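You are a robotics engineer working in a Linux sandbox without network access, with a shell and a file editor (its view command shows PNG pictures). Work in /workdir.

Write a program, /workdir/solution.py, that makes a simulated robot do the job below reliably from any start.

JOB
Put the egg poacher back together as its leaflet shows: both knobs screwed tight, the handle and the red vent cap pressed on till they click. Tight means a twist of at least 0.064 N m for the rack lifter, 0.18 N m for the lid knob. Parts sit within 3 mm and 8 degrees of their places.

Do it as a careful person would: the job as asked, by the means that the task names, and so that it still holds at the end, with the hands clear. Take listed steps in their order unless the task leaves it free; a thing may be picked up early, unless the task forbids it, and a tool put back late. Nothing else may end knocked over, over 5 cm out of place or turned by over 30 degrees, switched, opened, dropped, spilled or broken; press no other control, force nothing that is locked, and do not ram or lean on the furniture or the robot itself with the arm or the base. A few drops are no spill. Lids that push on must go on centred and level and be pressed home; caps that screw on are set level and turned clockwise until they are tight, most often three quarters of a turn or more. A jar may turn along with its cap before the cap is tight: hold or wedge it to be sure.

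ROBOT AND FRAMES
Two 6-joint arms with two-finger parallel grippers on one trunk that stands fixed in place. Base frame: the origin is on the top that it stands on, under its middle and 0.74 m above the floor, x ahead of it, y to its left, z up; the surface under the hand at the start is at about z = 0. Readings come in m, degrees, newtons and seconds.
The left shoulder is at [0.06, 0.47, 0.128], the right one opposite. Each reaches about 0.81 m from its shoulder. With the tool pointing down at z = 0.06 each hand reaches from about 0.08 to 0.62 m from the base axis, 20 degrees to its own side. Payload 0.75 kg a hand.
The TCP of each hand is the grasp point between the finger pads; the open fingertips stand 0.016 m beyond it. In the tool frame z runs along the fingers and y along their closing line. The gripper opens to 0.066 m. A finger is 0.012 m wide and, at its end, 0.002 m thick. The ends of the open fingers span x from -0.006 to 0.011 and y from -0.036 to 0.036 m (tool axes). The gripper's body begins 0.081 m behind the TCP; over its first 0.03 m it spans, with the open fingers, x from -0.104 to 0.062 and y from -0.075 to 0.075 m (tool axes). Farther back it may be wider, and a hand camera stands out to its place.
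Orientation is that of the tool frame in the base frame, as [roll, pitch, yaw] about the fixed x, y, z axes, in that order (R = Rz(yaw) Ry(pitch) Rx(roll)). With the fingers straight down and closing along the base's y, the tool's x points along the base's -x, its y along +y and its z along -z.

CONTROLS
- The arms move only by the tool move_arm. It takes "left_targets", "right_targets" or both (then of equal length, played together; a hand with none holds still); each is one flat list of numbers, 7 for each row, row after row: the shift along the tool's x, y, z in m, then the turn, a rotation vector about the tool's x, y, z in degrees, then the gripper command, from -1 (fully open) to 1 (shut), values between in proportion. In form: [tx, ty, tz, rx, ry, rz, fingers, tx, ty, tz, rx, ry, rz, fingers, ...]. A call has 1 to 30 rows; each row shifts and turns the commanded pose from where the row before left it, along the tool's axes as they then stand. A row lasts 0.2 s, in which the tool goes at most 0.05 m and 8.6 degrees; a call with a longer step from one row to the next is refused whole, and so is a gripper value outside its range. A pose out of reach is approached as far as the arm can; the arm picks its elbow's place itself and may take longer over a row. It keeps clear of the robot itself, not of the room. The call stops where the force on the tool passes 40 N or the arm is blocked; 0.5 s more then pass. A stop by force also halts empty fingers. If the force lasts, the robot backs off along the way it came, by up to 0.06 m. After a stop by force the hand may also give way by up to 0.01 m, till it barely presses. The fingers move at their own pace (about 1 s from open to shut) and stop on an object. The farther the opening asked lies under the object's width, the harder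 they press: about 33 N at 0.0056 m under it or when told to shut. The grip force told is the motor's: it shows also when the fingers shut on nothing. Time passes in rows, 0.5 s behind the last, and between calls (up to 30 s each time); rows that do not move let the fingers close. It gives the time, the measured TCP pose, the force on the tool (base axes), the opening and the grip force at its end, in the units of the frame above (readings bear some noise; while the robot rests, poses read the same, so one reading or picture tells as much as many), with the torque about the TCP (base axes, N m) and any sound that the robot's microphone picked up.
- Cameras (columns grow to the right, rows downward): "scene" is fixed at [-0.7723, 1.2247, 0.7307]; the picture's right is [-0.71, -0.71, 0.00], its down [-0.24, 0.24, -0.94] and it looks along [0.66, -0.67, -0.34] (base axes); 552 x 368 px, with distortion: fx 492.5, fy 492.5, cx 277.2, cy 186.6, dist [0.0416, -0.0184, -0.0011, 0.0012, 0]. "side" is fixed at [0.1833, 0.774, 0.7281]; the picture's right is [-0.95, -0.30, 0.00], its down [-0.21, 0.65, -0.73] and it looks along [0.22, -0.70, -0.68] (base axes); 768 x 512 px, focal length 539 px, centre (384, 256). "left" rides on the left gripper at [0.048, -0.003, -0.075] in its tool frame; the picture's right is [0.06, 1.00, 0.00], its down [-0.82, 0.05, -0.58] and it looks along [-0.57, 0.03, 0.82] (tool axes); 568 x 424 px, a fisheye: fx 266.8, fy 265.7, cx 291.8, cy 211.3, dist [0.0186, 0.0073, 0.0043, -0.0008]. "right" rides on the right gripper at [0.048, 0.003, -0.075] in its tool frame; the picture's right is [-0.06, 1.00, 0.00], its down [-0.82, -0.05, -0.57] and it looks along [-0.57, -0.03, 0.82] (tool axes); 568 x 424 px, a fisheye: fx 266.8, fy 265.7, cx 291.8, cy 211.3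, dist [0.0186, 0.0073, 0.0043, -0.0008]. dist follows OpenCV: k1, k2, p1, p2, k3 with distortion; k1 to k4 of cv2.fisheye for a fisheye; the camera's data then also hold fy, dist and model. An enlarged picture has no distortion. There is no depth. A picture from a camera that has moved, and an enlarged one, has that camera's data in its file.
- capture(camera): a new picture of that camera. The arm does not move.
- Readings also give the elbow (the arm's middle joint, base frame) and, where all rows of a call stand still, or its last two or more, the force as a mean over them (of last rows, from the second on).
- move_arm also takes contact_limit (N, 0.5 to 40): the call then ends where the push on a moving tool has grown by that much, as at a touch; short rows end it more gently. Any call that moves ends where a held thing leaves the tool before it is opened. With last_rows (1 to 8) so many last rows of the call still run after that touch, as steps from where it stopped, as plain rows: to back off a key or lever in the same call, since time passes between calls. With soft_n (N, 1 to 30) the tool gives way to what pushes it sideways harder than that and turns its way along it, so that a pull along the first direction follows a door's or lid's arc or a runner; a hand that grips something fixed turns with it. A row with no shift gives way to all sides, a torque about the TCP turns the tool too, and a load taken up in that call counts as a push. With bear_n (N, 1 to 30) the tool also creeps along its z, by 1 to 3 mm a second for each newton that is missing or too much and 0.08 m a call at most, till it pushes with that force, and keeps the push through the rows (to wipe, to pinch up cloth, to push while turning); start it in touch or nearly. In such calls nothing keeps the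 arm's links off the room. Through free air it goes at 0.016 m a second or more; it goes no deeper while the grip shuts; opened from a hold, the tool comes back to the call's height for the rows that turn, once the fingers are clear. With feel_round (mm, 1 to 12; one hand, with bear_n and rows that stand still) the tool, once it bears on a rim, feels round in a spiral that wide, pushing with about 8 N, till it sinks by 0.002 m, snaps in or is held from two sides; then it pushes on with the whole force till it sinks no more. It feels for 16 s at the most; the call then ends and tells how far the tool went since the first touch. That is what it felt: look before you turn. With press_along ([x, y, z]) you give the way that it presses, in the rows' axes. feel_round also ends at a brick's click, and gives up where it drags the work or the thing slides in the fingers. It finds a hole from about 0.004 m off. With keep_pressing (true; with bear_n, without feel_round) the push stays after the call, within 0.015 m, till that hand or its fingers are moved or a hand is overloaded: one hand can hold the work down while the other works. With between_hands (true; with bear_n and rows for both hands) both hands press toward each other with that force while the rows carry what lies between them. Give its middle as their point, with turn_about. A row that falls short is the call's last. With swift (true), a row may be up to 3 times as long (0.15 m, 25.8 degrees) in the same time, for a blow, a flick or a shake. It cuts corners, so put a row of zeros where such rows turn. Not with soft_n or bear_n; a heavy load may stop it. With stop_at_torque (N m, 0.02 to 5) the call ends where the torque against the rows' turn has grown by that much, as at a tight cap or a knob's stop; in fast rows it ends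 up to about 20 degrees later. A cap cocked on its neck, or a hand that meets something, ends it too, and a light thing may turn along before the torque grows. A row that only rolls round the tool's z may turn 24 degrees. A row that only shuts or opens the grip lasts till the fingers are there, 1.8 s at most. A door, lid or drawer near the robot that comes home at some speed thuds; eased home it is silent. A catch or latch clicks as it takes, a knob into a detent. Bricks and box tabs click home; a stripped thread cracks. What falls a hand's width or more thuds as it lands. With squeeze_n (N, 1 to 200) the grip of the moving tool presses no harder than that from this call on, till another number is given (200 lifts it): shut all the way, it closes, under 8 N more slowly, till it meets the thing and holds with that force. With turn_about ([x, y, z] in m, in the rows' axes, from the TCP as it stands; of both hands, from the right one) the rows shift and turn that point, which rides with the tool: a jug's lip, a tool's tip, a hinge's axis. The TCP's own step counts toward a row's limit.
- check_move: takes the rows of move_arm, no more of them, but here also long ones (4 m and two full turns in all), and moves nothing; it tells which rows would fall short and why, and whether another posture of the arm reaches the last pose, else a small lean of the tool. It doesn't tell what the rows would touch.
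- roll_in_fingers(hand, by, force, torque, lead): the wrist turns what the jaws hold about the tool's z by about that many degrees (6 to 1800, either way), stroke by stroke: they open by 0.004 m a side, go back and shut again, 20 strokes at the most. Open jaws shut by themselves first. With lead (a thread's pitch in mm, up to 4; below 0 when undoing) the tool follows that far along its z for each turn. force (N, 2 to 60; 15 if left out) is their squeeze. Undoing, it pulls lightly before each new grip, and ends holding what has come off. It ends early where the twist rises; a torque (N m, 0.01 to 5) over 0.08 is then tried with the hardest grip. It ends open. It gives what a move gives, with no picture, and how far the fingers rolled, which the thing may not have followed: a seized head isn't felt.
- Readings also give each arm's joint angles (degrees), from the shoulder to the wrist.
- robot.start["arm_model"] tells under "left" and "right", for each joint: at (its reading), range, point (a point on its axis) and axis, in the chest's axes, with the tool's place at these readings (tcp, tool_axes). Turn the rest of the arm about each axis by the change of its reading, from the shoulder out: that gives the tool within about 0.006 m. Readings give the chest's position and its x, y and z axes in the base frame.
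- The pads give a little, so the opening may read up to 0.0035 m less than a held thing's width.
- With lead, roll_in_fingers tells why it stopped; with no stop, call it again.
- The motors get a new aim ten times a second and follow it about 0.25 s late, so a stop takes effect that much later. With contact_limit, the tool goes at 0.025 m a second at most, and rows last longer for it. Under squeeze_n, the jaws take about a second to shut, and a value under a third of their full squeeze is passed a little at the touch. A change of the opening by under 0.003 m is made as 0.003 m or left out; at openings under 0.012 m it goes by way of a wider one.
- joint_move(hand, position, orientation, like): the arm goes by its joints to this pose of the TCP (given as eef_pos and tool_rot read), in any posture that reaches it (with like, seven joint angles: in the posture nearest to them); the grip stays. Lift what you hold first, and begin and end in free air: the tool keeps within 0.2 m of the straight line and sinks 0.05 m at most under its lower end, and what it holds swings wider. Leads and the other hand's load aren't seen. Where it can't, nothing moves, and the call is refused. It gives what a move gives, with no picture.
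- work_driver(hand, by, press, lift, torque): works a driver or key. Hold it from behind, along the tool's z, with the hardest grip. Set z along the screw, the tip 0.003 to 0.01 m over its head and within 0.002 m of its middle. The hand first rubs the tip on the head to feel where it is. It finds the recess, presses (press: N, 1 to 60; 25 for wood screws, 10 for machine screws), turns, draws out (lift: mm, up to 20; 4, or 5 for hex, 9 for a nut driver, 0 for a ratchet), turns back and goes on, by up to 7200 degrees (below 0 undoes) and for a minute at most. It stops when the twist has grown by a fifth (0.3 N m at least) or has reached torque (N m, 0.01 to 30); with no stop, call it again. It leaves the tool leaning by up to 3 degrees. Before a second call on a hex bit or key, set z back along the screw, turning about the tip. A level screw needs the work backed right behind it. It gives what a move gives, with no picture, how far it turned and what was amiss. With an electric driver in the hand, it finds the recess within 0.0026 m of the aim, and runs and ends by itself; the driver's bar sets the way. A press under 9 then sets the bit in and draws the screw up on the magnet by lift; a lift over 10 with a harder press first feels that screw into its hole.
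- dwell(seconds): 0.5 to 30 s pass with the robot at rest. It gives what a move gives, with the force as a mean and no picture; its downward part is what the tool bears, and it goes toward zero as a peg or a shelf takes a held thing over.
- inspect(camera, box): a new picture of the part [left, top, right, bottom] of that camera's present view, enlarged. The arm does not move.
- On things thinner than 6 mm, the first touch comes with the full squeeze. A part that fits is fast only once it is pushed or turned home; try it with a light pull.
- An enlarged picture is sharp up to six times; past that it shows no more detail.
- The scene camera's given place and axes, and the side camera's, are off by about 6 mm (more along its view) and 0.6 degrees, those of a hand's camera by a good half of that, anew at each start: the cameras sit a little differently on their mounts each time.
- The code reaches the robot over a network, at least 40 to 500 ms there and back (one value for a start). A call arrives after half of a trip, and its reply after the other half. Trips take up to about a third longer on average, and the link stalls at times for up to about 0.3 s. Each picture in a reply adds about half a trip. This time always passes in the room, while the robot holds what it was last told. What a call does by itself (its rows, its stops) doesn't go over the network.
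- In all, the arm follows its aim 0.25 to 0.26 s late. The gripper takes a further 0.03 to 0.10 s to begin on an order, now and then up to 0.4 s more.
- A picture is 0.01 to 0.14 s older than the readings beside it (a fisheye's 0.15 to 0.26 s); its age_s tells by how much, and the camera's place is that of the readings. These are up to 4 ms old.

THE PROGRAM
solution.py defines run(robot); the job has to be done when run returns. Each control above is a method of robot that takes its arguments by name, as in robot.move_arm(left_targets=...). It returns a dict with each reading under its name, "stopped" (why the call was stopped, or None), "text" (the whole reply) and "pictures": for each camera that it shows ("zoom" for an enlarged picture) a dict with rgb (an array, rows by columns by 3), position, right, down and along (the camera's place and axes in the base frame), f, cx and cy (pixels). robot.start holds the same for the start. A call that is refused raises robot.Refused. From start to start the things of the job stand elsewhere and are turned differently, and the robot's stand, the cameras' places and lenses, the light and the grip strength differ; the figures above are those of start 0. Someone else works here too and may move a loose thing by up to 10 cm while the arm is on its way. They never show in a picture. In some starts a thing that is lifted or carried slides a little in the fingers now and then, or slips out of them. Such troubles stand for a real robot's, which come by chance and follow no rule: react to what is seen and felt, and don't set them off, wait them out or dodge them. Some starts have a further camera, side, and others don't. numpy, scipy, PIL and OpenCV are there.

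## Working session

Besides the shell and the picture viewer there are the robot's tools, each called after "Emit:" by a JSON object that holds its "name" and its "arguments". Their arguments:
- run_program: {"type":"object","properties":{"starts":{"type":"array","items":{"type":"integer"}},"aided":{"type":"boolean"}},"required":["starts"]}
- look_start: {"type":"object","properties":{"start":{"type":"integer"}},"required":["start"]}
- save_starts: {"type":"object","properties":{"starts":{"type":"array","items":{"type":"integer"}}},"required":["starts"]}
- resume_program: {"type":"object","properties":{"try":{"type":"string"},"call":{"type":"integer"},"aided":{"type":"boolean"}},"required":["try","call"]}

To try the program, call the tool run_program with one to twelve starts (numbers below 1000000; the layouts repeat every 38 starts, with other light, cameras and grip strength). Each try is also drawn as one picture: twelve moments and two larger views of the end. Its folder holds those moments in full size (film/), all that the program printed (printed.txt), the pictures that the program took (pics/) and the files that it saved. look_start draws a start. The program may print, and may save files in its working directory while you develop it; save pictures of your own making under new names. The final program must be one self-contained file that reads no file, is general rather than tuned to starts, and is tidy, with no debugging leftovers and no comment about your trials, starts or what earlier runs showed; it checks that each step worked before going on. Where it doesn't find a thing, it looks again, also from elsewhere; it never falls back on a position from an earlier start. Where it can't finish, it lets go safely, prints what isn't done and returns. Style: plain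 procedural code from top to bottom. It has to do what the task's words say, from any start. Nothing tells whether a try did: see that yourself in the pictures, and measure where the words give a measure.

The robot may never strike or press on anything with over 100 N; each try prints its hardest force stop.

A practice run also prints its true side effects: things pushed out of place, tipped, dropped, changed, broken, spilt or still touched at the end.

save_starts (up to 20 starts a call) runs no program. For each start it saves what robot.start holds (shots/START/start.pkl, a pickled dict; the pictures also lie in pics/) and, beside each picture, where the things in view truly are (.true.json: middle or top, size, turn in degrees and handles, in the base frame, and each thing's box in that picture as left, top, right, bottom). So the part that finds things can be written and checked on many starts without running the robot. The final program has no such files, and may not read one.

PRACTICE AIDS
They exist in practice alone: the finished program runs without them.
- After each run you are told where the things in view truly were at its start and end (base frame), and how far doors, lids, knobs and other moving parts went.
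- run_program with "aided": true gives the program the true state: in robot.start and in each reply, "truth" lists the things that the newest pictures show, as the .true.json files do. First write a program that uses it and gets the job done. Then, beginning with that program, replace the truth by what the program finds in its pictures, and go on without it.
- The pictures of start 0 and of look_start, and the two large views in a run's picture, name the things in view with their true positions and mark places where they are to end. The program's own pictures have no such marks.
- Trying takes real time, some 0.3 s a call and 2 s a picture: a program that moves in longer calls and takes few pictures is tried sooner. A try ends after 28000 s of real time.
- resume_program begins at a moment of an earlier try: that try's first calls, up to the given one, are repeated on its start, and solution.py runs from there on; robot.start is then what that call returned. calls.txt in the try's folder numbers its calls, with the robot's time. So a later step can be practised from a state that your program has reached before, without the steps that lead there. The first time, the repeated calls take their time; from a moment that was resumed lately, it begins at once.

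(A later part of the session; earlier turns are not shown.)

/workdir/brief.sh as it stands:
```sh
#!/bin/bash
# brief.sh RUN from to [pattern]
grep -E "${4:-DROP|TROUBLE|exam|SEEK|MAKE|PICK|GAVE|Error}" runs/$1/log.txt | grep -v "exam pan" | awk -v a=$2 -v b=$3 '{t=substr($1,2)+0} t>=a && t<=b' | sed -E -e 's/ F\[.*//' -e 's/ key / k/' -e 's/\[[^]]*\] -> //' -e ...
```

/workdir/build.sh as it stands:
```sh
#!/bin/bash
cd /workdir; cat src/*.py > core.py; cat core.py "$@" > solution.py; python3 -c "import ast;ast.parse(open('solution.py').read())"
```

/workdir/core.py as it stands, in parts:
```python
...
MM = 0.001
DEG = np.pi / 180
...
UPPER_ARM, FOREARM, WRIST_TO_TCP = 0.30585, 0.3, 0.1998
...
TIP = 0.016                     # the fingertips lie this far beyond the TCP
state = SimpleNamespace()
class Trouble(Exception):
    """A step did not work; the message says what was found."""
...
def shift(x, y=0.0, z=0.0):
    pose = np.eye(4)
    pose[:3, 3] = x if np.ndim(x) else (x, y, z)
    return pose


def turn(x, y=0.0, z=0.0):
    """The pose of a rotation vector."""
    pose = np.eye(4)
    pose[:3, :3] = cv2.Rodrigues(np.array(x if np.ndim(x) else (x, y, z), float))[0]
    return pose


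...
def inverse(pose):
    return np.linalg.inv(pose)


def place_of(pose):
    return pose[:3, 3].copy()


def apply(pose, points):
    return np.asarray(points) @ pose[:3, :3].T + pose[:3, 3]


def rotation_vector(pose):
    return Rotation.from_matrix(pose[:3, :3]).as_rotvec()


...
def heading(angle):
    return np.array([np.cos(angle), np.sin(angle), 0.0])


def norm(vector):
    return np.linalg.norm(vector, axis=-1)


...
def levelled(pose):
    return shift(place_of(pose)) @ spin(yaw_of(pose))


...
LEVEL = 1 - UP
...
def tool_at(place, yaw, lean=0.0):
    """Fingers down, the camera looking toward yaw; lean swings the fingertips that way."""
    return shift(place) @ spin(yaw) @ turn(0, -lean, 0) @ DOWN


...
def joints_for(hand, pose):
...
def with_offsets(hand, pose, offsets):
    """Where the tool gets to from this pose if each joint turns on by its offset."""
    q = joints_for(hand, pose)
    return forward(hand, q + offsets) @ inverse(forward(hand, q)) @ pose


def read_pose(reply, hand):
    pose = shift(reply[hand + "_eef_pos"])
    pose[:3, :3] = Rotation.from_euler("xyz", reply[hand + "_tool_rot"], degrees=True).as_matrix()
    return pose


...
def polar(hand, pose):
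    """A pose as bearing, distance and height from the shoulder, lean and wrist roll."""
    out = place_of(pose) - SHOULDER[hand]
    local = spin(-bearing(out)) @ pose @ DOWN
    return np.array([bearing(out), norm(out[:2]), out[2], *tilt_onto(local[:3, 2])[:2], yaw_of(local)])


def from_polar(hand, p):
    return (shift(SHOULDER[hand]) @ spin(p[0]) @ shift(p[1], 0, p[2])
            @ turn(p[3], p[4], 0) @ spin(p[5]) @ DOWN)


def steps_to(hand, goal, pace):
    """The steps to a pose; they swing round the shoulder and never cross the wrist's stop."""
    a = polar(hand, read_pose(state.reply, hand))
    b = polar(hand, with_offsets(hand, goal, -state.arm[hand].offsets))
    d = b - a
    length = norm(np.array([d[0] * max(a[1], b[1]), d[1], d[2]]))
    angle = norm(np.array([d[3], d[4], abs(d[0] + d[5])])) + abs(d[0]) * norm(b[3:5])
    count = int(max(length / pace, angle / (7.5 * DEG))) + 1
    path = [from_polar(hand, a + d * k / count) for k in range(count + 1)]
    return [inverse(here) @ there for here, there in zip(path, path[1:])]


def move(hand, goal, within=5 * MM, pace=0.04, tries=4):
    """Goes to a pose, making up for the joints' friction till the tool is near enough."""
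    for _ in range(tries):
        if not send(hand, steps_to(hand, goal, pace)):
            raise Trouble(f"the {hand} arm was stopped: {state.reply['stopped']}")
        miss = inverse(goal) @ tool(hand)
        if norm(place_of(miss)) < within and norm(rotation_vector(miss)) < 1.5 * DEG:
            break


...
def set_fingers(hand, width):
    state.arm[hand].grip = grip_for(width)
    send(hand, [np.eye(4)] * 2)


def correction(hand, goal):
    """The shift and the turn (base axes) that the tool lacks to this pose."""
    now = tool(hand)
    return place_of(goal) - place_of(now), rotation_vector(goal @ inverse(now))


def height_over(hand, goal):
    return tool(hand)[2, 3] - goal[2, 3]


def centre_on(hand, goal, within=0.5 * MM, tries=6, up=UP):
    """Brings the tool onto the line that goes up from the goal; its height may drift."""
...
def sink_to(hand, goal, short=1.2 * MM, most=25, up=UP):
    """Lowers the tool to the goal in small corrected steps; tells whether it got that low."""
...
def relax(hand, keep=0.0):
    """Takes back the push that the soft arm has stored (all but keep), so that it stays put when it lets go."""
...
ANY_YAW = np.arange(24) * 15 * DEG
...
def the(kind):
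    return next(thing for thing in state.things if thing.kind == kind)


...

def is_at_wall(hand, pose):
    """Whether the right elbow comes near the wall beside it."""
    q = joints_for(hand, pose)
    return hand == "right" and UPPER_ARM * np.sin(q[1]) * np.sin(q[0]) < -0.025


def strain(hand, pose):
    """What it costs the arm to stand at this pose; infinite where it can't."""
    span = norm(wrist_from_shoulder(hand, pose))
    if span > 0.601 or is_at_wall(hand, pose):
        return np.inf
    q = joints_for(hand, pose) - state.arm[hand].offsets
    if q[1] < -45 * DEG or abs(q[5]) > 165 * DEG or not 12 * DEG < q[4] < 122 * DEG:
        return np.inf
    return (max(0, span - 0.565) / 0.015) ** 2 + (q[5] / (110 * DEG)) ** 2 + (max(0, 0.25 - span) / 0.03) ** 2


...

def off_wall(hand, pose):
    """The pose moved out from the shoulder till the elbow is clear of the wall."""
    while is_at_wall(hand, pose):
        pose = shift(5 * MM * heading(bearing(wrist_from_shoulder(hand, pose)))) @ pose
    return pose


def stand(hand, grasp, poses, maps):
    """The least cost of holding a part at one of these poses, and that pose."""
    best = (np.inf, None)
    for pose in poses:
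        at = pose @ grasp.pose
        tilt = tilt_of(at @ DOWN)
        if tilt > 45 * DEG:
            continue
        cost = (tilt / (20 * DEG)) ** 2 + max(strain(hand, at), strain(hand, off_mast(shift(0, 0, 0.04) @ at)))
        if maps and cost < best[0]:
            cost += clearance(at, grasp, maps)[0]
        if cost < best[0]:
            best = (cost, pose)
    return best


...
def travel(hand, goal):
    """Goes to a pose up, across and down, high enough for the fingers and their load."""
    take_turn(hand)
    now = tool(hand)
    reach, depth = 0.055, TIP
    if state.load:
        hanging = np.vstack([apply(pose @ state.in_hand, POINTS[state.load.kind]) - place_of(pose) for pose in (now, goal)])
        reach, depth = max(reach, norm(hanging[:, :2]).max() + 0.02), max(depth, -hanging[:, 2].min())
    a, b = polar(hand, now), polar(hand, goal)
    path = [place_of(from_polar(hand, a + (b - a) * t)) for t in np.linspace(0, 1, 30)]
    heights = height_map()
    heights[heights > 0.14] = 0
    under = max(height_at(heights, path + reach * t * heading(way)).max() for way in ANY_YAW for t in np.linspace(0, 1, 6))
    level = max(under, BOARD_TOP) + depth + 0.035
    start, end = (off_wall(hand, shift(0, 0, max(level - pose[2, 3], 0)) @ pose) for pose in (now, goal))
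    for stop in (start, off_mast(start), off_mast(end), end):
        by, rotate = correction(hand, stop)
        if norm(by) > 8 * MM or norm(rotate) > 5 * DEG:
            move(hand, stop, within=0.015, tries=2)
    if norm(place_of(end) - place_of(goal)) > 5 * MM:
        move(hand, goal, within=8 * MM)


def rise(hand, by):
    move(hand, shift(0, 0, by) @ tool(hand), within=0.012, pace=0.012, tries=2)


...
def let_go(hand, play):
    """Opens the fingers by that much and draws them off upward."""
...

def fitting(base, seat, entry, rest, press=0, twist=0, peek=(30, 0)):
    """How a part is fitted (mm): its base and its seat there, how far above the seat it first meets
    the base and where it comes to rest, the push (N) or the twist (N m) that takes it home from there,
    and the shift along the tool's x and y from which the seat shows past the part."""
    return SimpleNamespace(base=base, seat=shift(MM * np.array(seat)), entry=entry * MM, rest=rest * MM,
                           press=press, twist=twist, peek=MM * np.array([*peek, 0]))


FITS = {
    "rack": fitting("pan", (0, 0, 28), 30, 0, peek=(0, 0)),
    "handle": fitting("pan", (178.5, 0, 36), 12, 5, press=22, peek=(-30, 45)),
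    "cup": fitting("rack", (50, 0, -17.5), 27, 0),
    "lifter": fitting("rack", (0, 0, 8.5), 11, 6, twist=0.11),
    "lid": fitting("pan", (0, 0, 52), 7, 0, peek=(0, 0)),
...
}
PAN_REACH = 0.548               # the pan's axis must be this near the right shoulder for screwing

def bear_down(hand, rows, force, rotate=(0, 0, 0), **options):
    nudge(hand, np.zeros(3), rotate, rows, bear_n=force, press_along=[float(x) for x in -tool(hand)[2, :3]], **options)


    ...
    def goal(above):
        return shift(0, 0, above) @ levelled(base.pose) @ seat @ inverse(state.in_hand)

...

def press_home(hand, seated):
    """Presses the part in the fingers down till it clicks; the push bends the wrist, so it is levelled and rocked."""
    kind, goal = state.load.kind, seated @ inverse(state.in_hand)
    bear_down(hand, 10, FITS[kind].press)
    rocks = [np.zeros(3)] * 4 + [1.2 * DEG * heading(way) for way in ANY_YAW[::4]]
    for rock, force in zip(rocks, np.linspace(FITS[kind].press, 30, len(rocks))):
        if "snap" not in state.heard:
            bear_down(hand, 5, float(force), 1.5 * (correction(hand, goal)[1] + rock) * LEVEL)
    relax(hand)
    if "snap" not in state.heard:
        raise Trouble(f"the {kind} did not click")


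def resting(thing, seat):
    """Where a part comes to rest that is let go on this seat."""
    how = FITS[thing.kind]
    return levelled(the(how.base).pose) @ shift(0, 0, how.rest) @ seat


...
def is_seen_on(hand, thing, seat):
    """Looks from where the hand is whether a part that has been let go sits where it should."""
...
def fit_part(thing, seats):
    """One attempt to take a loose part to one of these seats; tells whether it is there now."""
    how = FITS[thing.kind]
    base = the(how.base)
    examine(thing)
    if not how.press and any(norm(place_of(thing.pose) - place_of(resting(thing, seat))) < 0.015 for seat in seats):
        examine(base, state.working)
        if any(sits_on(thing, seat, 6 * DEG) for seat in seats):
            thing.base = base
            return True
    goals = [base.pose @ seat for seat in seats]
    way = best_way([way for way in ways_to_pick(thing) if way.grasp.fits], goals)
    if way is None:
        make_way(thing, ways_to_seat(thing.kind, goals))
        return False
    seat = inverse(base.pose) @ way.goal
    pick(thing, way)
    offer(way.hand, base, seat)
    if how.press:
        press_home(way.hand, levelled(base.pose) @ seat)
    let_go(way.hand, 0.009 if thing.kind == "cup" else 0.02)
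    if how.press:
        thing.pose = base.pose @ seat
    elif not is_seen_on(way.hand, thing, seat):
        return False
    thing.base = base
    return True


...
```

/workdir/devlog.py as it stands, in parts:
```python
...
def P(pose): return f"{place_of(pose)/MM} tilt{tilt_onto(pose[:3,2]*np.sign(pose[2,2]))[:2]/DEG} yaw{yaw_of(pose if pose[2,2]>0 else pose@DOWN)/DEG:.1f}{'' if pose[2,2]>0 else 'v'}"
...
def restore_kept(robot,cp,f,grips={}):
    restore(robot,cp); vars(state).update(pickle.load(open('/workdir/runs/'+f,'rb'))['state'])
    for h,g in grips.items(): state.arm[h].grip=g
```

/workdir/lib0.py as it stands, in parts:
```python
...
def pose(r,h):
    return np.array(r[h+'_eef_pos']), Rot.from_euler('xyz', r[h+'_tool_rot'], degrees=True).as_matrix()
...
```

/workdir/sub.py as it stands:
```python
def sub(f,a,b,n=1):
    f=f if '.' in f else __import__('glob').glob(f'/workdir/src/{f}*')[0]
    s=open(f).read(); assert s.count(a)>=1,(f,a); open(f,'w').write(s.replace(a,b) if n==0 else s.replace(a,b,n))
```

View /workdir/tmp/a.png

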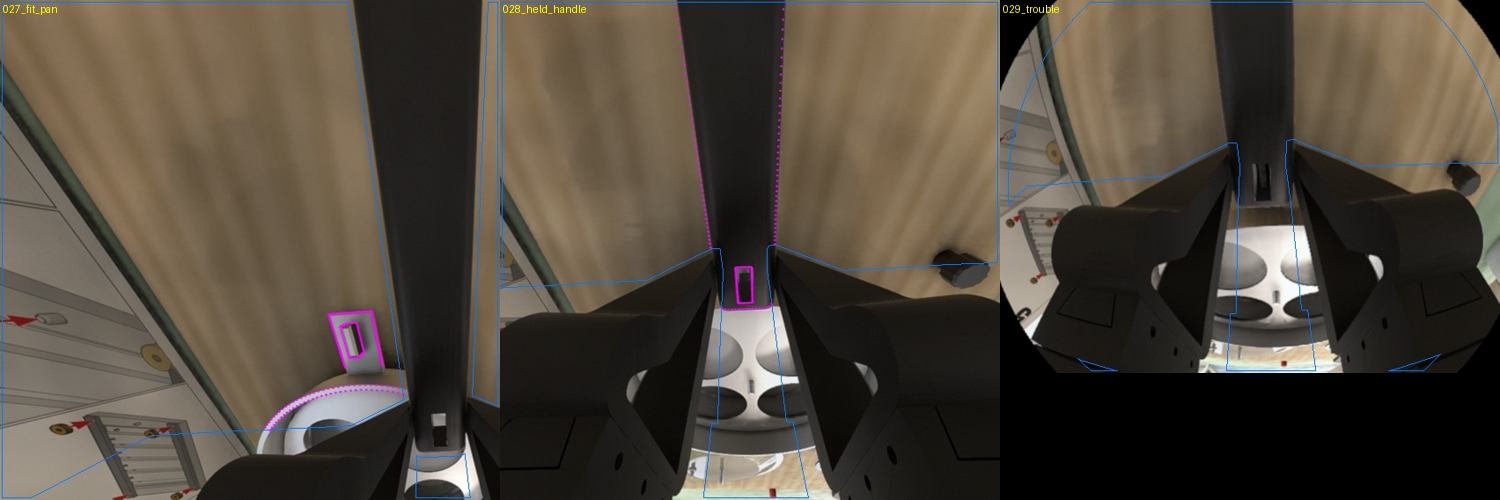

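```bash
cd /workdir
cat > tmp/h1.py <<'E'

def T(tag):
    out=state.robot.r.capture(camera='scene') if 0 else state.robot.r.capture(camera='right')
    tr={t['name'].split()[-1]:t for t in out['truth']}
    pan=the('pan'); goal=levelled(pan.pose)@FITS['handle'].seat@inverse(state.in_hand)
    by,ro=correction('right',goal)
    print(tag,'off',-by/MM,'rot',-ro/DEG,'F',state.reply['right_wrist_force'],'T',state.reply['right_torque'],state.heard,(state.reply['stopped'] or '')[:20],
       *[f"{k} {np.array(tr[k]['centre'])/MM} t{tr[k]['tilt']} y{tr[k].get('yaw',tr[k].get('turn'))}" for k in('pan','handle') if k in tr])
    return tr
def run(robot):
    restore_kept(robot,'035_start19/cp_2.pkl','035_start19/028_held_handle.pkl',{'right':1})
    hand='right'; goal=levelled(the('pan').pose)@FITS['handle'].seat@inverse(state.in_hand)
    print(T('start')['handle'])
    for f in (8,12,15,18,21,24,27):
        bear_down(hand,5,f); T(f)
        if 'snap' in state.heard: break
E
./build.sh devlog.py tmp/h1.py
```

```text
(no output)
```

Emit:
{"name": "resume_program", "arguments": {"try": "035_start19", "call": 252, "aided": true}}

```text
start 19: the program ran to its end; ended at 404 s after 11 calls; force stops 0; side effects: po pan is still touched; po handle is still touched; picture: runs/036_start19/film.png
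truly, at the start (base frame, m): poacher pan middle [0.409, -0.012, 0.041], turned -90.0 degrees; poacher rack middle [0.279, -0.261, 0.022], turned -90.0 degrees; poaching cup middle [0.179, 0.308, 0.034], turned -155.0 degrees; poaching cup middle [0.239, 0.202, 0.034], turned -125.0 degrees; poaching cup middle [0.239, 0.1, 0.034], turned -65.0 degrees; poaching cup middle [0.239, -0.002, 0.034], turned -100.0 degrees; poacher lid middle [0.414, 0.239, 0.032], turned -90.0 degrees; finger guard middle [0.103, 0.093, 0.004], turned -160.0 degrees; rack lifter middle [0.242, -0.123, 0.024], turned -78.0 degrees; lid knob middle [0.426, -0.241, 0.027], turned 96.0 degrees; vent cap middle [0.312, 0.439, 0.02], turned 46.0 degrees; poacher handle middle [0.484, -0.271, 0.021], turned -90.0 degrees; poacher board middle [0.354, 0.004, 0.006], turned -90.0 degrees; grease filter leaflet middle [0.644, -0.205, 0.133], turned -90.0 degrees; egg poacher leaflet middle [0.644, 0.235, 0.133], turned -90.0 degrees
truly, at the end (base frame, m): poacher pan middle [0.379, -0.043, 0.041], turned -86.0 degrees; poacher rack middle [0.377, -0.027, 0.051], turned -85.0 degrees; poaching cup middle [0.179, 0.308, 0.034], turned -155.0 degrees; poaching cup middle [0.239, 0.202, 0.034], turned -125.0 degrees; poaching cup middle [0.239, 0.1, 0.034], turned -65.0 degrees; poaching cup middle [0.239, -0.002, 0.034], turned -100.0 degrees; poacher lid middle [0.414, 0.239, 0.032], turned -90.0 degrees; finger guard middle [0.103, 0.093, 0.004], turned -160.0 degrees; rack lifter middle [0.242, -0.123, 0.024], turned -78.0 degrees; lid knob middle [0.404, -0.345, 0.027], turned 80.0 degrees; vent cap middle [0.312, 0.439, 0.02], turned 46.0 degrees; poacher handle middle [0.391, -0.205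, 0.057], turned -86.0 degrees; poacher board middle [0.354, 0.004, 0.006], turned -90.0 degrees; grease filter leaflet middle [0.644, -0.205, 0.133], turned -90.0 degrees; egg poacher leaflet middle [0.644, 0.235, 0.133], turned -90.0 degrees
start off [0.8 0.1 4.7] rot [-0.  -0.3 -0.4] F [2.5, 1.3, 4.5] T [-0.16, 0.32, 0.0]   pan [379. -44.  41.] t0 y-86.0 handle [ 389. -206.   61.] t1 y-87.0
{'name': 'poacher handle', 'centre': [0.389, -0.206, 0.061], 'size': [0.149, 0.024, 0.018], 'yaw': -87.0, 'tilt': 1, 'foot_top_z': [0.051, 0.071]}
8 off [0.9 0.2 0.8] rot [ 0.1 -0.5 -0.5] F [2.2, 1.3, 15.1] T [-0.56, 0.66, 0.05]   pan [379. -44.  41.] t0 y-86.0 handle [ 390. -206.   58.] t0 y-87.0
12 off [1.  0.3 0.8] rot [ 0.1 -0.6 -0.4] F [2.9, 2.2, 15.8] T [-0.52, 0.65, 0.07]   pan [379. -44.  41.] t0 y-86.0 handle [ 390. -206.   58.] t0 y-87.0
15 off [1.1 0.5 0.6] rot [ 0.2 -0.6 -0.4] F [2.0, 1.5, 19.0] T [-0.48, 0.66, 0.05]   pan [379. -43.  41.] t0 y-86.0 handle [ 390. -205.   58.] t0 y-87.0
18 off [1.3 0.5 0.5] rot [ 0.5 -0.8 -0.3] F [3.2, 1.0, 21.1] T [-0.37, 0.51, 0.04]   pan [379. -43.  41.] t0 y-86.0 handle [ 390. -205.   57.] t0 y-87.0
21 off [ 1.5  0.5 -0.3] rot [ 0.6 -1.  -0. ] F [1.8, -0.8, 24.9] T [-0.61, 0.96, 0.17] snap  pan [379. -43.  41.] t0 y-86.0 handle [ 391. -205.   57.] t0 y-86.0
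```

```bash
cd /workdir && python3 - <<'E'
s=open('tmp/h1.py').read()
s=s[:s.index("    print(T('start')")]+'''    bear_down(hand, 10, 22); T(22)
    rocks = [np.zeros(3)] * 4 + [1.2 * DEG * heading(way) for way in ANY_YAW[::4]]
    for rock, force in zip(rocks, np.linspace(22, 30, len(rocks))):
        if "snap" not in state.heard:
            bear_down(hand, 5, float(force), 1.5 * (correction(hand, goal)[1] + rock) * LEVEL); T(round(force))
'''
open('tmp/h2.py','w').write(s)
E
./build.sh devlog.py tmp/h2.py
```

```text
(no output)
```

Emit:
{"name": "resume_program", "arguments": {"try": "035_start19", "call": 252, "aided": true}}

```text
start 19: the program ran to its end; ended at 399 s after 6 calls; force stops 0; side effects: po pan is still touched; po handle is still touched; picture: runs/037_start19/film.png
truly, at the start (base frame, m): poacher pan middle [0.409, -0.012, 0.041], turned -90.0 degrees; poacher rack middle [0.279, -0.261, 0.022], turned -90.0 degrees; poaching cup middle [0.179, 0.308, 0.034], turned -155.0 degrees; poaching cup middle [0.239, 0.202, 0.034], turned -125.0 degrees; poaching cup middle [0.239, 0.1, 0.034], turned -65.0 degrees; poaching cup middle [0.239, -0.002, 0.034], turned -100.0 degrees; poacher lid middle [0.414, 0.239, 0.032], turned -90.0 degrees; finger guard middle [0.103, 0.093, 0.004], turned -160.0 degrees; rack lifter middle [0.242, -0.123, 0.024], turned -78.0 degrees; lid knob middle [0.426, -0.241, 0.027], turned 96.0 degrees; vent cap middle [0.312, 0.439, 0.02], turned 46.0 degrees; poacher handle middle [0.484, -0.271, 0.021], turned -90.0 degrees; poacher board middle [0.354, 0.004, 0.006], turned -90.0 degrees; grease filter leaflet middle [0.644, -0.205, 0.133], turned -90.0 degrees; egg poacher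 leaflet middle [0.644, 0.235, 0.133], turned -90.0 degrees
truly, at the end (base frame, m): poacher pan middle [0.378, -0.042, 0.041], turned -84.0 degrees; poacher rack middle [0.375, -0.026, 0.05], turned -84.0 degrees; poaching cup middle [0.179, 0.308, 0.034], turned -155.0 degrees; poaching cup middle [0.239, 0.202, 0.034], turned -125.0 degrees; poaching cup middle [0.239, 0.1, 0.034], turned -65.0 degrees; poaching cup middle [0.239, -0.002, 0.034], turned -100.0 degrees; poacher lid middle [0.414, 0.239, 0.032], turned -90.0 degrees; finger guard middle [0.103, 0.093, 0.004], turned -160.0 degrees; rack lifter middle [0.242, -0.123, 0.024], turned -78.0 degrees; lid knob middle [0.404, -0.345, 0.027], turned 80.0 degrees; vent cap middle [0.312, 0.439, 0.02], turned 46.0 degrees; poacher handle middle [0.392, -0.205, 0.057], turned -86.0 degrees; poacher board middle [0.354, 0.004, 0.006], turned -90.0 degrees; grease filter leaflet middle [0.644, -0.205, 0.133], turned -90.0 degrees; egg poacher leaflet middle [0.644, 0.235, 0.133], turned -90.0 degrees
22 off [ 2.   0.7 -0.1] rot [ 0.6 -1.3 -0.1] F [1.9, -1.2, 24.7] T [-0.57, 0.64, 0.08]   pan [378. -43.  41.] t0 y-85.0 handle [ 391. -205.   57.] t1 y-87.0
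22 off [ 2.4  0.9 -0.1] rot [ 0.7 -0.7 -0.1] F [-11.1, -12.5, 20.5] T [-0.1, -0.09, 0.04]   pan [378. -43.  41.] t0 y-84.0 handle [ 392. -205.   56.] t1 y-86.0
23 off [ 2.8  1.2 -0.3] rot [-0.1  0.1  0. ] F [-15.9, -17.7, 26.6] T [0.2, -0.5, 0.05] snap  pan [378. -43.  41.] t0 y-84.0 handle [ 392. -205.   57.] t0 y-86.0
```

```bash
cd /workdir && python3 - <<'E'
s=open('tmp/h1.py').read()
s=s[:s.index("    print(T('start')")]+'''    bear_down(hand, 5, 8); T(8)
    relax(hand); state.load=None
    set_fingers(hand, 0.036); rise(hand,0.018); T('free')
    set_fingers(hand,0.012)
    top=goal@shift(0.004,0,-0.0135)
    print(P(top))
    centre_on(hand,top,within=1*MM); sink_to(hand,top); T('on')
    for f in (10,14,18,21,24,27):
        bear_down(hand,5,f); T(f)
        if 'snap' in state.heard: break
    relax(hand); rise(hand,0.02); T('end')
'''
open('tmp/h3.py','w').write(s)
E
./build.sh devlog.py tmp/h3.py
```

```text
(no output)
```

Emit:
{"name": "resume_program", "arguments": {"try": "035_start19", "call": 252, "aided": true}}

```text
start 19: the program ran to its end; ended at 434 s after 37 calls; force stops 0; side effects: po handle is still touched; picture: runs/038_start19/film.png
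truly, at the start (base frame, m): poacher pan middle [0.409, -0.012, 0.041], turned -90.0 degrees; poacher rack middle [0.279, -0.261, 0.022], turned -90.0 degrees; poaching cup middle [0.179, 0.308, 0.034], turned -155.0 degrees; poaching cup middle [0.239, 0.202, 0.034], turned -125.0 degrees; poaching cup middle [0.239, 0.1, 0.034], turned -65.0 degrees; poaching cup middle [0.239, -0.002, 0.034], turned -100.0 degrees; poacher lid middle [0.414, 0.239, 0.032], turned -90.0 degrees; finger guard middle [0.103, 0.093, 0.004], turned -160.0 degrees; rack lifter middle [0.242, -0.123, 0.024], turned -78.0 degrees; lid knob middle [0.426, -0.241, 0.027], turned 96.0 degrees; vent cap middle [0.312, 0.439, 0.02], turned 46.0 degrees; poacher handle middle [0.484, -0.271, 0.021], turned -90.0 degrees; poacher board middle [0.354, 0.004, 0.006], turned -90.0 degrees; grease filter leaflet middle [0.644, -0.205, 0.133], turned -90.0 degrees; egg poacher leaflet middle [0.644, 0.235, 0.133], turned -90.0 degrees
truly, at the end (base frame, m): poacher pan middle [0.378, -0.049, 0.046], turned -86.0 degrees; poacher rack middle [0.376, -0.032, 0.054], turned -85.0 degrees; poaching cup middle [0.179, 0.308, 0.034], turned -155.0 degrees; poaching cup middle [0.239, 0.202, 0.034], turned -125.0 degrees; poaching cup middle [0.239, 0.1, 0.034], turned -65.0 degrees; poaching cup middle [0.239, -0.002, 0.034], turned -100.0 degrees; poacher lid middle [0.414, 0.239, 0.032], turned -90.0 degrees; finger guard middle [0.103, 0.093, 0.004], turned -160.0 degrees; rack lifter middle [0.242, -0.123, 0.024], turned -78.0 degrees; lid knob middle [0.404, -0.345, 0.027], turned 80.0 degrees; vent cap middle [0.312, 0.439, 0.02], turned 46.0 degrees; poacher handle middle [0.39, -0.21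, 0.07], turned -86.0 degrees; poacher board middle [0.354, 0.004, 0.006], turned -90.0 degrees; grease filter leaflet middle [0.644, -0.205, 0.133], turned -90.0 degrees; egg poacher leaflet middle [0.644, 0.235, 0.133], turned -90.0 degrees
8 off [0.8 0.3 0.9] rot [ 0.1 -0.5 -0.4] F [2.3, 0.8, 14.3] T [-0.53, 0.7, 0.08]   pan [379. -44.  41.] t0 y-86.0 handle [ 390. -206.   58.] t0 y-87.0
free off [-0.4 -0.6 13.2] rot [-0.7  0.5  0. ] F [-0.2, -0.3, -7.3] T [0.27, -0.22, -0.02]   pan [379. -44.  41.] t0 y-86.0 handle [ 389. -206.   58.] t0 y-87.0
[ 389.5 -149.2   79. ] tilt[ 0.5 -0. ] yaw93.9v
on off [ 1.6 -4.5 14.5] rot [ 0.3 -0.6 -0.1] F [-6.9, -7.4, 2.4] T [0.09, 0.01, -0.01]   pan [380. -48.  41.] t0 y-86.0 handle [ 390. -210.   58.] t0 y-87.0
10 off [ 2.  -4.  13.8] rot [ 0.6 -1.  -0.1] F [0.6, -1.4, 13.5] T [-0.23, 0.26, 0.05]   pan [380. -48.  41.] t0 y-86.0 handle [ 391. -210.   58.] t0 y-86.0
14 off [ 2.2 -3.9 13.7] rot [ 0.7 -1.1 -0.1] F [0.8, -1.5, 19.0] T [-0.4, 0.49, 0.09]   pan [380. -48.  41.] t0 y-86.0 handle [ 391. -209.   58.] t0 y-86.0
18 off [ 2.5 -3.7 13.6] rot [ 0.9 -1.3 -0.1] F [2.0, -1.0, 21.9] T [-0.48, 0.54, 0.03]   pan [380. -47.  41.] t0 y-86.0 handle [ 392. -209.   58.] t0 y-86.0
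21 off [ 2.4 -4.  12.6] rot [ 1.  -1.4 -0.1] F [-0.8, -3.7, 23.1] T [-0.42, 0.5, 0.07] snap  pan [380. -47.  41.] t0 y-86.0 handle [ 392. -209.   57.] t0 y-86.0
end off [ 0.6 -4.1 22.4] rot [-0.5  0.1  0.2] F [-3.8, -2.5, -11.5] T [0.11, -0.25, -0.05] snap  pan [378. -49.  46.] t3 y-86.0 handle [ 389. -210.   70.] t3 y-86.0
```

```bash
cd /workdir && sed -i 's/rise(hand,0.018)/rise(hand,0.03)/; s/for f in (10,14,18,21,24,27)/for f in (12,16,19,21,23,25,27)/' tmp/h3.py && ./build.sh devlog.py tmp/h3.py
```

```text
(no output)
```

Emit:
{"name": "resume_program", "arguments": {"try": "035_start19", "call": 252, "aided": true}}

```text
start 19: the program ran to its end; ended at 432 s after 34 calls; force stops 0; side effects: none; picture: runs/039_start19/film.png
truly, at the start (base frame, m): poacher pan middle [0.409, -0.012, 0.041], turned -90.0 degrees; poacher rack middle [0.279, -0.261, 0.022], turned -90.0 degrees; poaching cup middle [0.179, 0.308, 0.034], turned -155.0 degrees; poaching cup middle [0.239, 0.202, 0.034], turned -125.0 degrees; poaching cup middle [0.239, 0.1, 0.034], turned -65.0 degrees; poaching cup middle [0.239, -0.002, 0.034], turned -100.0 degrees; poacher lid middle [0.414, 0.239, 0.032], turned -90.0 degrees; finger guard middle [0.103, 0.093, 0.004], turned -160.0 degrees; rack lifter middle [0.242, -0.123, 0.024], turned -78.0 degrees; lid knob middle [0.426, -0.241, 0.027], turned 96.0 degrees; vent cap middle [0.312, 0.439, 0.02], turned 46.0 degrees; poacher handle middle [0.484, -0.271, 0.021], turned -90.0 degrees; poacher board middle [0.354, 0.004, 0.006], turned -90.0 degrees; grease filter leaflet middle [0.644, -0.205, 0.133], turned -90.0 degrees; egg poacher leaflet middle [0.644, 0.235, 0.133], turned -90.0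 degrees
truly, at the end (base frame, m): poacher pan middle [0.379, -0.043, 0.041], turned -86.0 degrees; poacher rack middle [0.377, -0.027, 0.05], turned -85.0 degrees; poaching cup middle [0.179, 0.308, 0.034], turned -155.0 degrees; poaching cup middle [0.239, 0.202, 0.034], turned -125.0 degrees; poaching cup middle [0.239, 0.1, 0.034], turned -65.0 degrees; poaching cup middle [0.239, -0.002, 0.034], turned -100.0 degrees; poacher lid middle [0.414, 0.239, 0.032], turned -90.0 degrees; finger guard middle [0.103, 0.093, 0.004], turned -160.0 degrees; rack lifter middle [0.242, -0.123, 0.024], turned -78.0 degrees; lid knob middle [0.404, -0.345, 0.027], turned 80.0 degrees; vent cap middle [0.312, 0.439, 0.02], turned 46.0 degrees; poacher handle middle [0.39, -0.205, 0.057], turned -86.0 degrees; poacher board middle [0.354, 0.004, 0.006], turned -90.0 degrees; grease filter leaflet middle [0.644, -0.205, 0.133], turned -90.0 degrees; egg poacher leaflet middle [0.644, 0.235, 0.133], turned -90.0 degrees
8 off [0.8 0.3 0.9] rot [ 0.1 -0.5 -0.4] F [2.5, 0.9, 14.6] T [-0.54, 0.71, 0.08]   pan [379. -44.  41.] t0 y-86.0 handle [ 390. -206.   58.] t0 y-87.0
free off [ 0.7  0.2 30.3] rot [-0.2 -0.2 -0.3] F [-0.2, -0.4, -7.3] T [0.28, -0.25, -0.01]   pan [379. -44.  41.] t0 y-86.0 handle [ 389. -206.   58.] t0 y-87.0
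[ 389.5 -149.2   79. ] tilt[ 0.5 -0. ] yaw93.9v
on off [ 0.9 -3.4 18.9] rot [ 0.6 -0.7 -0.1] F [0.0, -1.6, 20.9] T [-0.44, 0.46, 0.09]   pan [379. -44.  41.] t0 y-86.0 handle [ 390. -205.   58.] t0 y-87.0
12 off [ 0.9 -3.3 18.9] rot [ 0.5 -0.6 -0.2] F [-5.5, -6.7, 16.8] T [-0.28, 0.23, 0.04]   pan [379. -43.  41.] t0 y-86.0 handle [ 390. -205.   58.] t0 y-87.0
16 off [ 1.  -3.2 18.8] rot [ 0.6 -0.7 -0.1] F [-3.0, -5.0, 21.1] T [-0.5, 0.45, 0.07]   pan [379. -43.  41.] t0 y-86.0 handle [ 390. -205.   58.] t0 y-87.0
19 off [ 1.  -3.  18.7] rot [ 0.6 -0.8 -0.1] F [-2.8, -5.2, 21.6] T [-0.5, 0.47, 0.04]   pan [379. -43.  41.] t0 y-86.0 handle [ 390. -205.   58.] t0 y-87.0
21 off [ 1.  -3.4 17.9] rot [ 0.5 -0.8 -0. ] F [-7.2, -7.4, 24.5] T [-0.44, 0.35, 0.07] snap  pan [379. -43.  41.] t0 y-86.0 handle [ 390. -206.   57.] t0 y-86.0
end off [-0.1 -4.2 29.1] rot [-0.9  0.8 -0.1] F [-1.2, -1.3, -6.2] T [0.26, -0.22, -0.04] snap  pan [379. -43.  41.] t0 y-86.0 handle [ 390. -205.   57.] t0 y-86.0
```

```bash
cd /workdir && for r in runs/03[345]_* runs/028_*; do awk '/=== STEP 6/,/=== STEP 7/' $r/log.txt | grep -E "heard|passed its|TROUBLE|feel_round" | sed -E "s/.*bear_n': ([0-9]+).*heard: (.*)/\1:\2/; s/.*passed its.*/LIM/; s/.*TROUBLE.*/TR/; s/.*feel_round.*/feel/" | cut -c1-7 | tr '\n' ' '; echo -n '| '; done; echo; cat runs/0[23]*/log.txt | grep -o "heard: [a-z, ]*" | sort | uniq -c
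./py - <<'EOF'
from sub import sub
sub('70','''def fitting(base, seat, entry, rest, press=0, twist=0, peek=(30, 0)):''','''def fitting(base, seat, entry, rest, press=0, twist=0, peek=(30, 0)):''')
sub('70','''PAN_REACH =''','''# Where the fingertips press on a part that has to click, and how far apart they are.
PRESS_SPOT = {"handle": ((-0.063, 0, 0.0176), 0.012), "cap": ((0, 0, 0.0139), 0.004)}
PAN_REACH =''')
old=open('src/70_steps.py').read()
a=old.index('def press_home'); b=old.index('def resting')
sub('70',old[a:b],'''def has_clicked():
    return state.heard.rfind("snap") > state.heard.rfind("pop")


def press_on_top(hand, thing):
    """Presses a part that has been let go with the fingertips; so it is free to line itself up."""
    spot, width = PRESS_SPOT[thing.kind]
    held = thing.pose @ inverse(state.in_hand)
    goal = shift(apply(thing.pose, spot) - apply(held, (0.004, 0, TIP))) @ held
    set_fingers(hand, width)
    centre_on(hand, goal, within=1 * MM)
    sink_to(hand, goal)
    for force in range(FITS[thing.kind].press, 31, 2):
        if not has_clicked():
            bear_down(hand, 5, force)
    relax(hand)
    rise(hand, 0.03)


def press_home(hand, seated):
    """Presses the part in the fingers down till it clicks, and lets it go."""
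    thing = state.load
    bear_down(hand, 10, FITS[thing.kind].press)
    if not has_clicked() and height_over(hand, seated @ inverse(state.in_hand)) > 4 * MM:
        raise Trouble(f"the {thing.kind} does not go down onto its seat")
    let_go(hand, 0.02)
    if not has_clicked():
        press_on_top(hand, thing)
    if not has_clicked():
        raise Trouble(f"the {thing.kind} did not click")


''')
sub('70','''        press_home(way.hand, levelled(base.pose) @ seat)
    let_go(way.hand, 0.009 if thing.kind == "cup" else 0.02)
    if how.press:
        thing.pose = base.pose @ seat
    elif not is_seen_on(way.hand, thing, seat):
        return False
''','''        press_home(way.hand, levelled(base.pose) @ seat)
        thing.pose = base.pose @ seat
    else:
        let_go(way.hand, 0.009 if thing.kind == "cup" else 0.02)
        if not is_seen_on(way.hand, thing, seat):
            return False
''')
# wall
old=open('src/50_plan.py').read()
a=old.index('def is_at_wall'); b=old.index('def strain'); w1=old[a:b]
a=old.index('def off_wall'); b=old.index('def stand'); w2=old[a:b]
sub('50',w1,''); sub('50',w2,'')
old=open('src/20_motion.py').read()
a=old.index('def steps_to'); b=old.index('def move(')
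sub('20',old[a:b],w1+w2+'''def path_between(hand, a, b, count):
    """Poses from one polar pose to another; they bend out round the wall."""
    between = [off_wall(hand, from_polar(hand, p)) for p in np.linspace(a, b, count + 1)[1:-1]]
    return [from_polar(hand, a), *between, from_polar(hand, b)]


def steps_to(hand, goal, pace):
    """The steps to a pose; they swing round the shoulder and never cross the wrist's stop."""
    a = polar(hand, read_pose(state.reply, hand))
    b = polar(hand, with_offsets(hand, goal, -state.arm[hand].offsets))
    d = b - a
    length = norm(np.array([d[0] * max(a[1], b[1]), d[1], d[2]]))
    angle = norm(np.array([d[3], d[4], abs(d[0] + d[5])])) + abs(d[0]) * norm(b[3:5])
    path, steps = path_between(hand, a, b, int(max(length / pace, angle / (7.5 * DEG))) + 1), []
    for here, there in zip(path, path[1:]):
        step = inverse(here) @ there
        count = int(norm(place_of(step)) / 0.045) + 1
        part = shift(place_of(step) / count)
        steps += [part] * (count - 1) + [part @ turn(rotation_vector(step))]
    return steps


''')
sub('60','''    a, b = polar(hand, now), polar(hand, goal)
    path = [place_of(from_polar(hand, a + (b - a) * t)) for t in np.linspace(0, 1, 30)]
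''','''    ends = [polar(hand, shift(0, 0, max(0.13 - pose[2, 3], 0)) @ pose) for pose in (now, goal)]
    path = [place_of(pose) for pose in path_between(hand, *ends, 30)]
''')
EOF
./build.sh devlog.py; cat > tmp/w2.py <<'E'
import sys; sys.path.insert(0,'/workdir')
from core import *
rng=np.random.default_rng(0); worst=0; big=0; n=0; bent=0
state.arm={'right':SimpleNamespace(offsets=np.zeros(6))}
def rnd():
    while 1:
        p=tool_at((rng.uniform(.1,.5),rng.uniform(-.55,0),rng.uniform(.03,.28)),rng.uniform(-3,3),rng.uniform(-.4,.4)*(rng.random()<.3))
        if strain('right',p)<8: return p
for i in range(1500):
    a,b=rnd(),rnd()
    state.reply={'right_eef_pos':place_of(a),'right_tool_rot':Rotation.from_matrix(a[:3,:3]).as_euler('xyz',degrees=True)}
    st=steps_to('right',b,0.04); p=a; w=0
    for s in st:
        big=max(big,norm(place_of(s))); assert norm(rotation_vector(s))<8.6*DEG
        for t in (.5,1):
            q=joints_for('right',p@shift(t*place_of(s))@turn(t*rotation_vector(s))); w=min(w,UPPER_ARM*np.sin(q[1])*np.sin(q[0]))
        p=p@s
    assert norm(place_of(p)-place_of(b))<1e-6
    worst=min(worst,w)
print(worst,big)
E
./py tmp/w2.py
```

```text
16:snap | 16:snap | 16:snap | 16:snap | 16:snap | | 16:snap | 16:snap | 16:snap | | | | | | TR TR TR TR TR | | | | | 16:snap | 16:snap | | 16:snap | 16:snap | 16:snap | 16:snap | 16:snap | 16:snap | 16:snap | 16:snap | 
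      2 heard: pop
     49 heard: snap
      4 heard: snap 
      1 heard: thud 
-0.02752390835155228 0.040999983011454744
```

```bash
cd /workdir && grep -B4 -A3 "heard: pop" runs/033*/log.txt runs/034*/log.txt runs/02*/log.txt | cut -c1-220; grep -h -B3 -A2 "heard: thud" runs/0*/log.txt | cut -c1-200;  ./brief.sh 035_start8 700 1000 | head -20; grep -E "TROUBLE" -B6 runs/035_start8/log.txt | cut -c1-200; grep -E "TROUBLE" -B3 runs/035_start9/log.txt | cut -c1-200;  grep -E "TROUBLE the cup" -B3 -A5 runs/035_start19/log.txt | cut -c1-200
```

```text
runs/033_start12/log.txt-[316] #23 held handle 0.97 [0. 0. 0.] [ 0. -0.  0.] w 0.0234 true[-3 -3 -4] t1
runs/033_start12/log.txt-[326]   sink False [-0.4 -1.6 -8. ] 8:3 8:13 8:20
runs/033_start12/log.txt-   call 212 {'bear_n': 10, 'feel_round': 3} | the right tool went since the first touch: [-0.0002, -0.0001, -0.0011]
runs/033_start12/log.txt-   call 214 {'bear_n': 22.0} | heard: snap
runs/033_start12/log.txt:   call 216 {} | heard: pop
runs/033_start12/log.txt-[372] #25 exam rack True 0.82 key 0.92 [ 2.4 -0.9  1.1] -> [381.8 -27.8  43.7] tilt[ 0.  -0.1] yaw86.2 true[-1 -3 -3] t0
runs/033_start12/log.txt-[374] CHECKPOINT 3 call 231
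runs/033_start12/log.txt-[374]     real 112s
[167] #11 refit rack 0.83 [ 1.2 -0.  -1. ] -> [ 270.4 -312.5   12.8] tilt[-0.1 -0. ] yaw81.9
[178]   sink False [-1.  -1.2 -1.4] 32:6 19:6 10:7 4:7 2:6 1:11 1:18
[185] #12 held rack 0.70 [ 0.3  0.5 -0.9] [ 0.6 -0.1 -0.4] w 0.0047 true[ 7  0 -2] t1
   call 122 {} | heard: thud / stopped in row 6 (right hand): the held thing left the tool
[189] TROUBLE the rack slipped out of the fingers [ 326.5 -219.7  145.4] tilt[  1.7 -15.9] yaw8.9v F[2.6, 2.7, 2.1] T[-0.15, 0.11, -0.02] w0.0 stopped in row 6 (right hand): the held thing left the to
[204] #15 exam pan True 0.91 key 0.79 [ 0.1  0.  -0.1] -> [399.4  12.3  13.2] tilt[-0.1  0.1] yaw-90.6 true[  6 -13  -1] t0
[817] #73 exam rack True 0.83 k0.38 [373 -17 41] tilt[-0 -0] yaw164 true[ 2 -3 -1] t0
[829] #75 exam handle True 0.94 k0.98 [ 377 -198 49] tilt[-0 -0 ] yaw-88 true[ 0 -1 -2] t0
[879] #78 exam rack True 0.85 k0.37 [374 -16 41] tilt[-0 0] yaw-177 true[ 2 -2 -1] t0
[890] #80 exam handle True 0.95 k0.93 [ 377 -197 49] tilt[-0 -0] yaw-89 true[ 0 -1 -1] t0
[916] #84 exam lid True 0.93 k0.84 [405 251 12] tilt[-0 -0] yaw-89 true[ 5 -2 0] t0
[916] PICK lid left cost 3 w0.006 [405 251 54] tilt[-14 -14] yaw-44v
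[941] TROUBLE the lid slipped out of the fingers [407 252 162] tilt[-14 -15] yaw-44v
[965] #91 exam lid True 0.93 k0.84 [410 256 12] tilt[-0 -0] yaw-88 true[ 5 -2 0] t0
[965] PICK lid left cost 3 w0.006 [410 256 55 ] tilt[-13 -14] yaw-44v
[916] #84 exam lid True 0.93 key 0.84 [-0.6 -1.2  0.4] -> [405.4 251.5  12.3] tilt[-0.  -0.3] yaw-89.3 true[ 5 -2  0] t0
[916] PICK lid left cost 3.2 w0.006 [405.  251.6  54.9] tilt[-14.  -14.6] yaw-44.4v => [371.3 -18.6 107.8] tilt[-13.9 -14.8] yaw-44.1v
[923] #85 refit lid 0.93 [0.6 1.  0.7] -> [406.  252.5  13.1] tilt[ 0.  -0.5] yaw-89.4
[934]   sink True [-0.6 -0.7 -0.2] 48:5 39:5 27:5 16:6 7:6 3:6 0:5
[939] #86 held lid 0.91 [ 1.   0.2 -0.8] [-0.2 -1.5  0.2] w 0.005 true[ 5 -2 -1] t1
   call 701 {} | stopped in row 2 (left hand): the held thing left the tool
[941] TROUBLE the lid slipped out of the fingers [407.6 252.7 162.1] tilt[-14.2 -15.4] yaw-44.5v F[0.7, 0.2, 0.7] T[-0.11, -0.1, 0.01] w0.0 stopped in row 2 (left hand): the held thing left the tool; 
[1065] #98 exam lid True 0.88 key 0.78 [ 1.1 -0.1  0.4] -> [413.3 199.1  12.6] tilt[ 0.  -0.2] yaw-89.9 true[-3  1 -1] t0
[1065] PICK lid left cost 6.2 w0.006 [413.1 199.2  55.2] tilt[-17.3 -10.2] yaw-59.9v => [401.5 -40.4 107.5] tilt[-17.1 -10.4] yaw-58.5v
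[1073] #99 refit lid 0.11 [0. 0. 0.] -> [413.3 199.1  12.6] tilt[ 0.  -0.2] yaw-89.9
[1073] TROUBLE the lid is no longer where it was [411.8 200.  103.1] tilt[-17.5 -10.2] yaw-59.8v F[10.7, -8.3, -0.9] T[0.11, 0.2, -0.07] w0.0359 
[919] #71 exam cup True 0.88 key 0.69 [ 0.5  0.3 -0.2] -> [242.   99.6   9.8] tilt[ 0.  -0.1] yaw23.6 true[-3  1  3] t0
[919] PICK cup right cost 7.3 w0.006 [234.6  66.2  47.9] tilt[12.9 -1.5] yaw173.6v => [330.5 -30.   62.9] tilt[-10.9  -6.3] yaw31.7v
[932] #72 refit cup 0.03 [0. 0. 0.] -> [242.   99.6   9.8] tilt[ 0.  -0.1] yaw23.6
[932] TROUBLE the cup is no longer where it was [233.8  59.9  95.5] tilt[13.4 -1.8] yaw173.8v F[-0.1, 1.1, 4.6] T[-0.35, 0.05, 0.04] w0.0357 
[953] #75 exam pan True 0.94 key 0.64 [2.1 0.3 0.4] -> [371.7 -16.6  13.1] tilt[-0.  0.] yaw-73.8 true[  1 -14  -1] t0
[970] #77 exam cup True 0.85 key 0.69 [20.2 22.5  0.2] -> [262.2 122.1  10. ] tilt[ 0.  -0.1] yaw24.4 true[-2  1  2] t0
[970] PICK cup right cost 7.4 w0.006 [255.3  88.5  48.2] tilt[13.  -1.3] yaw174.4v => [332.8 -30.1  63.4] tilt[-10.9  -6.3] yaw32.4v
[985] #78 refit cup 0.88 [-1.1  0.2  1.9] -> [261.1 122.2  11.9] tilt[ 0.1 -0. ] yaw25.4
[994]   sink True [2.7 0.2 0.6] 33:4 20:4 11:5 5:5 3:5 -1:3
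```

```bash
cd /workdir
./build.sh devlog.py
```

```text
(no output)
```

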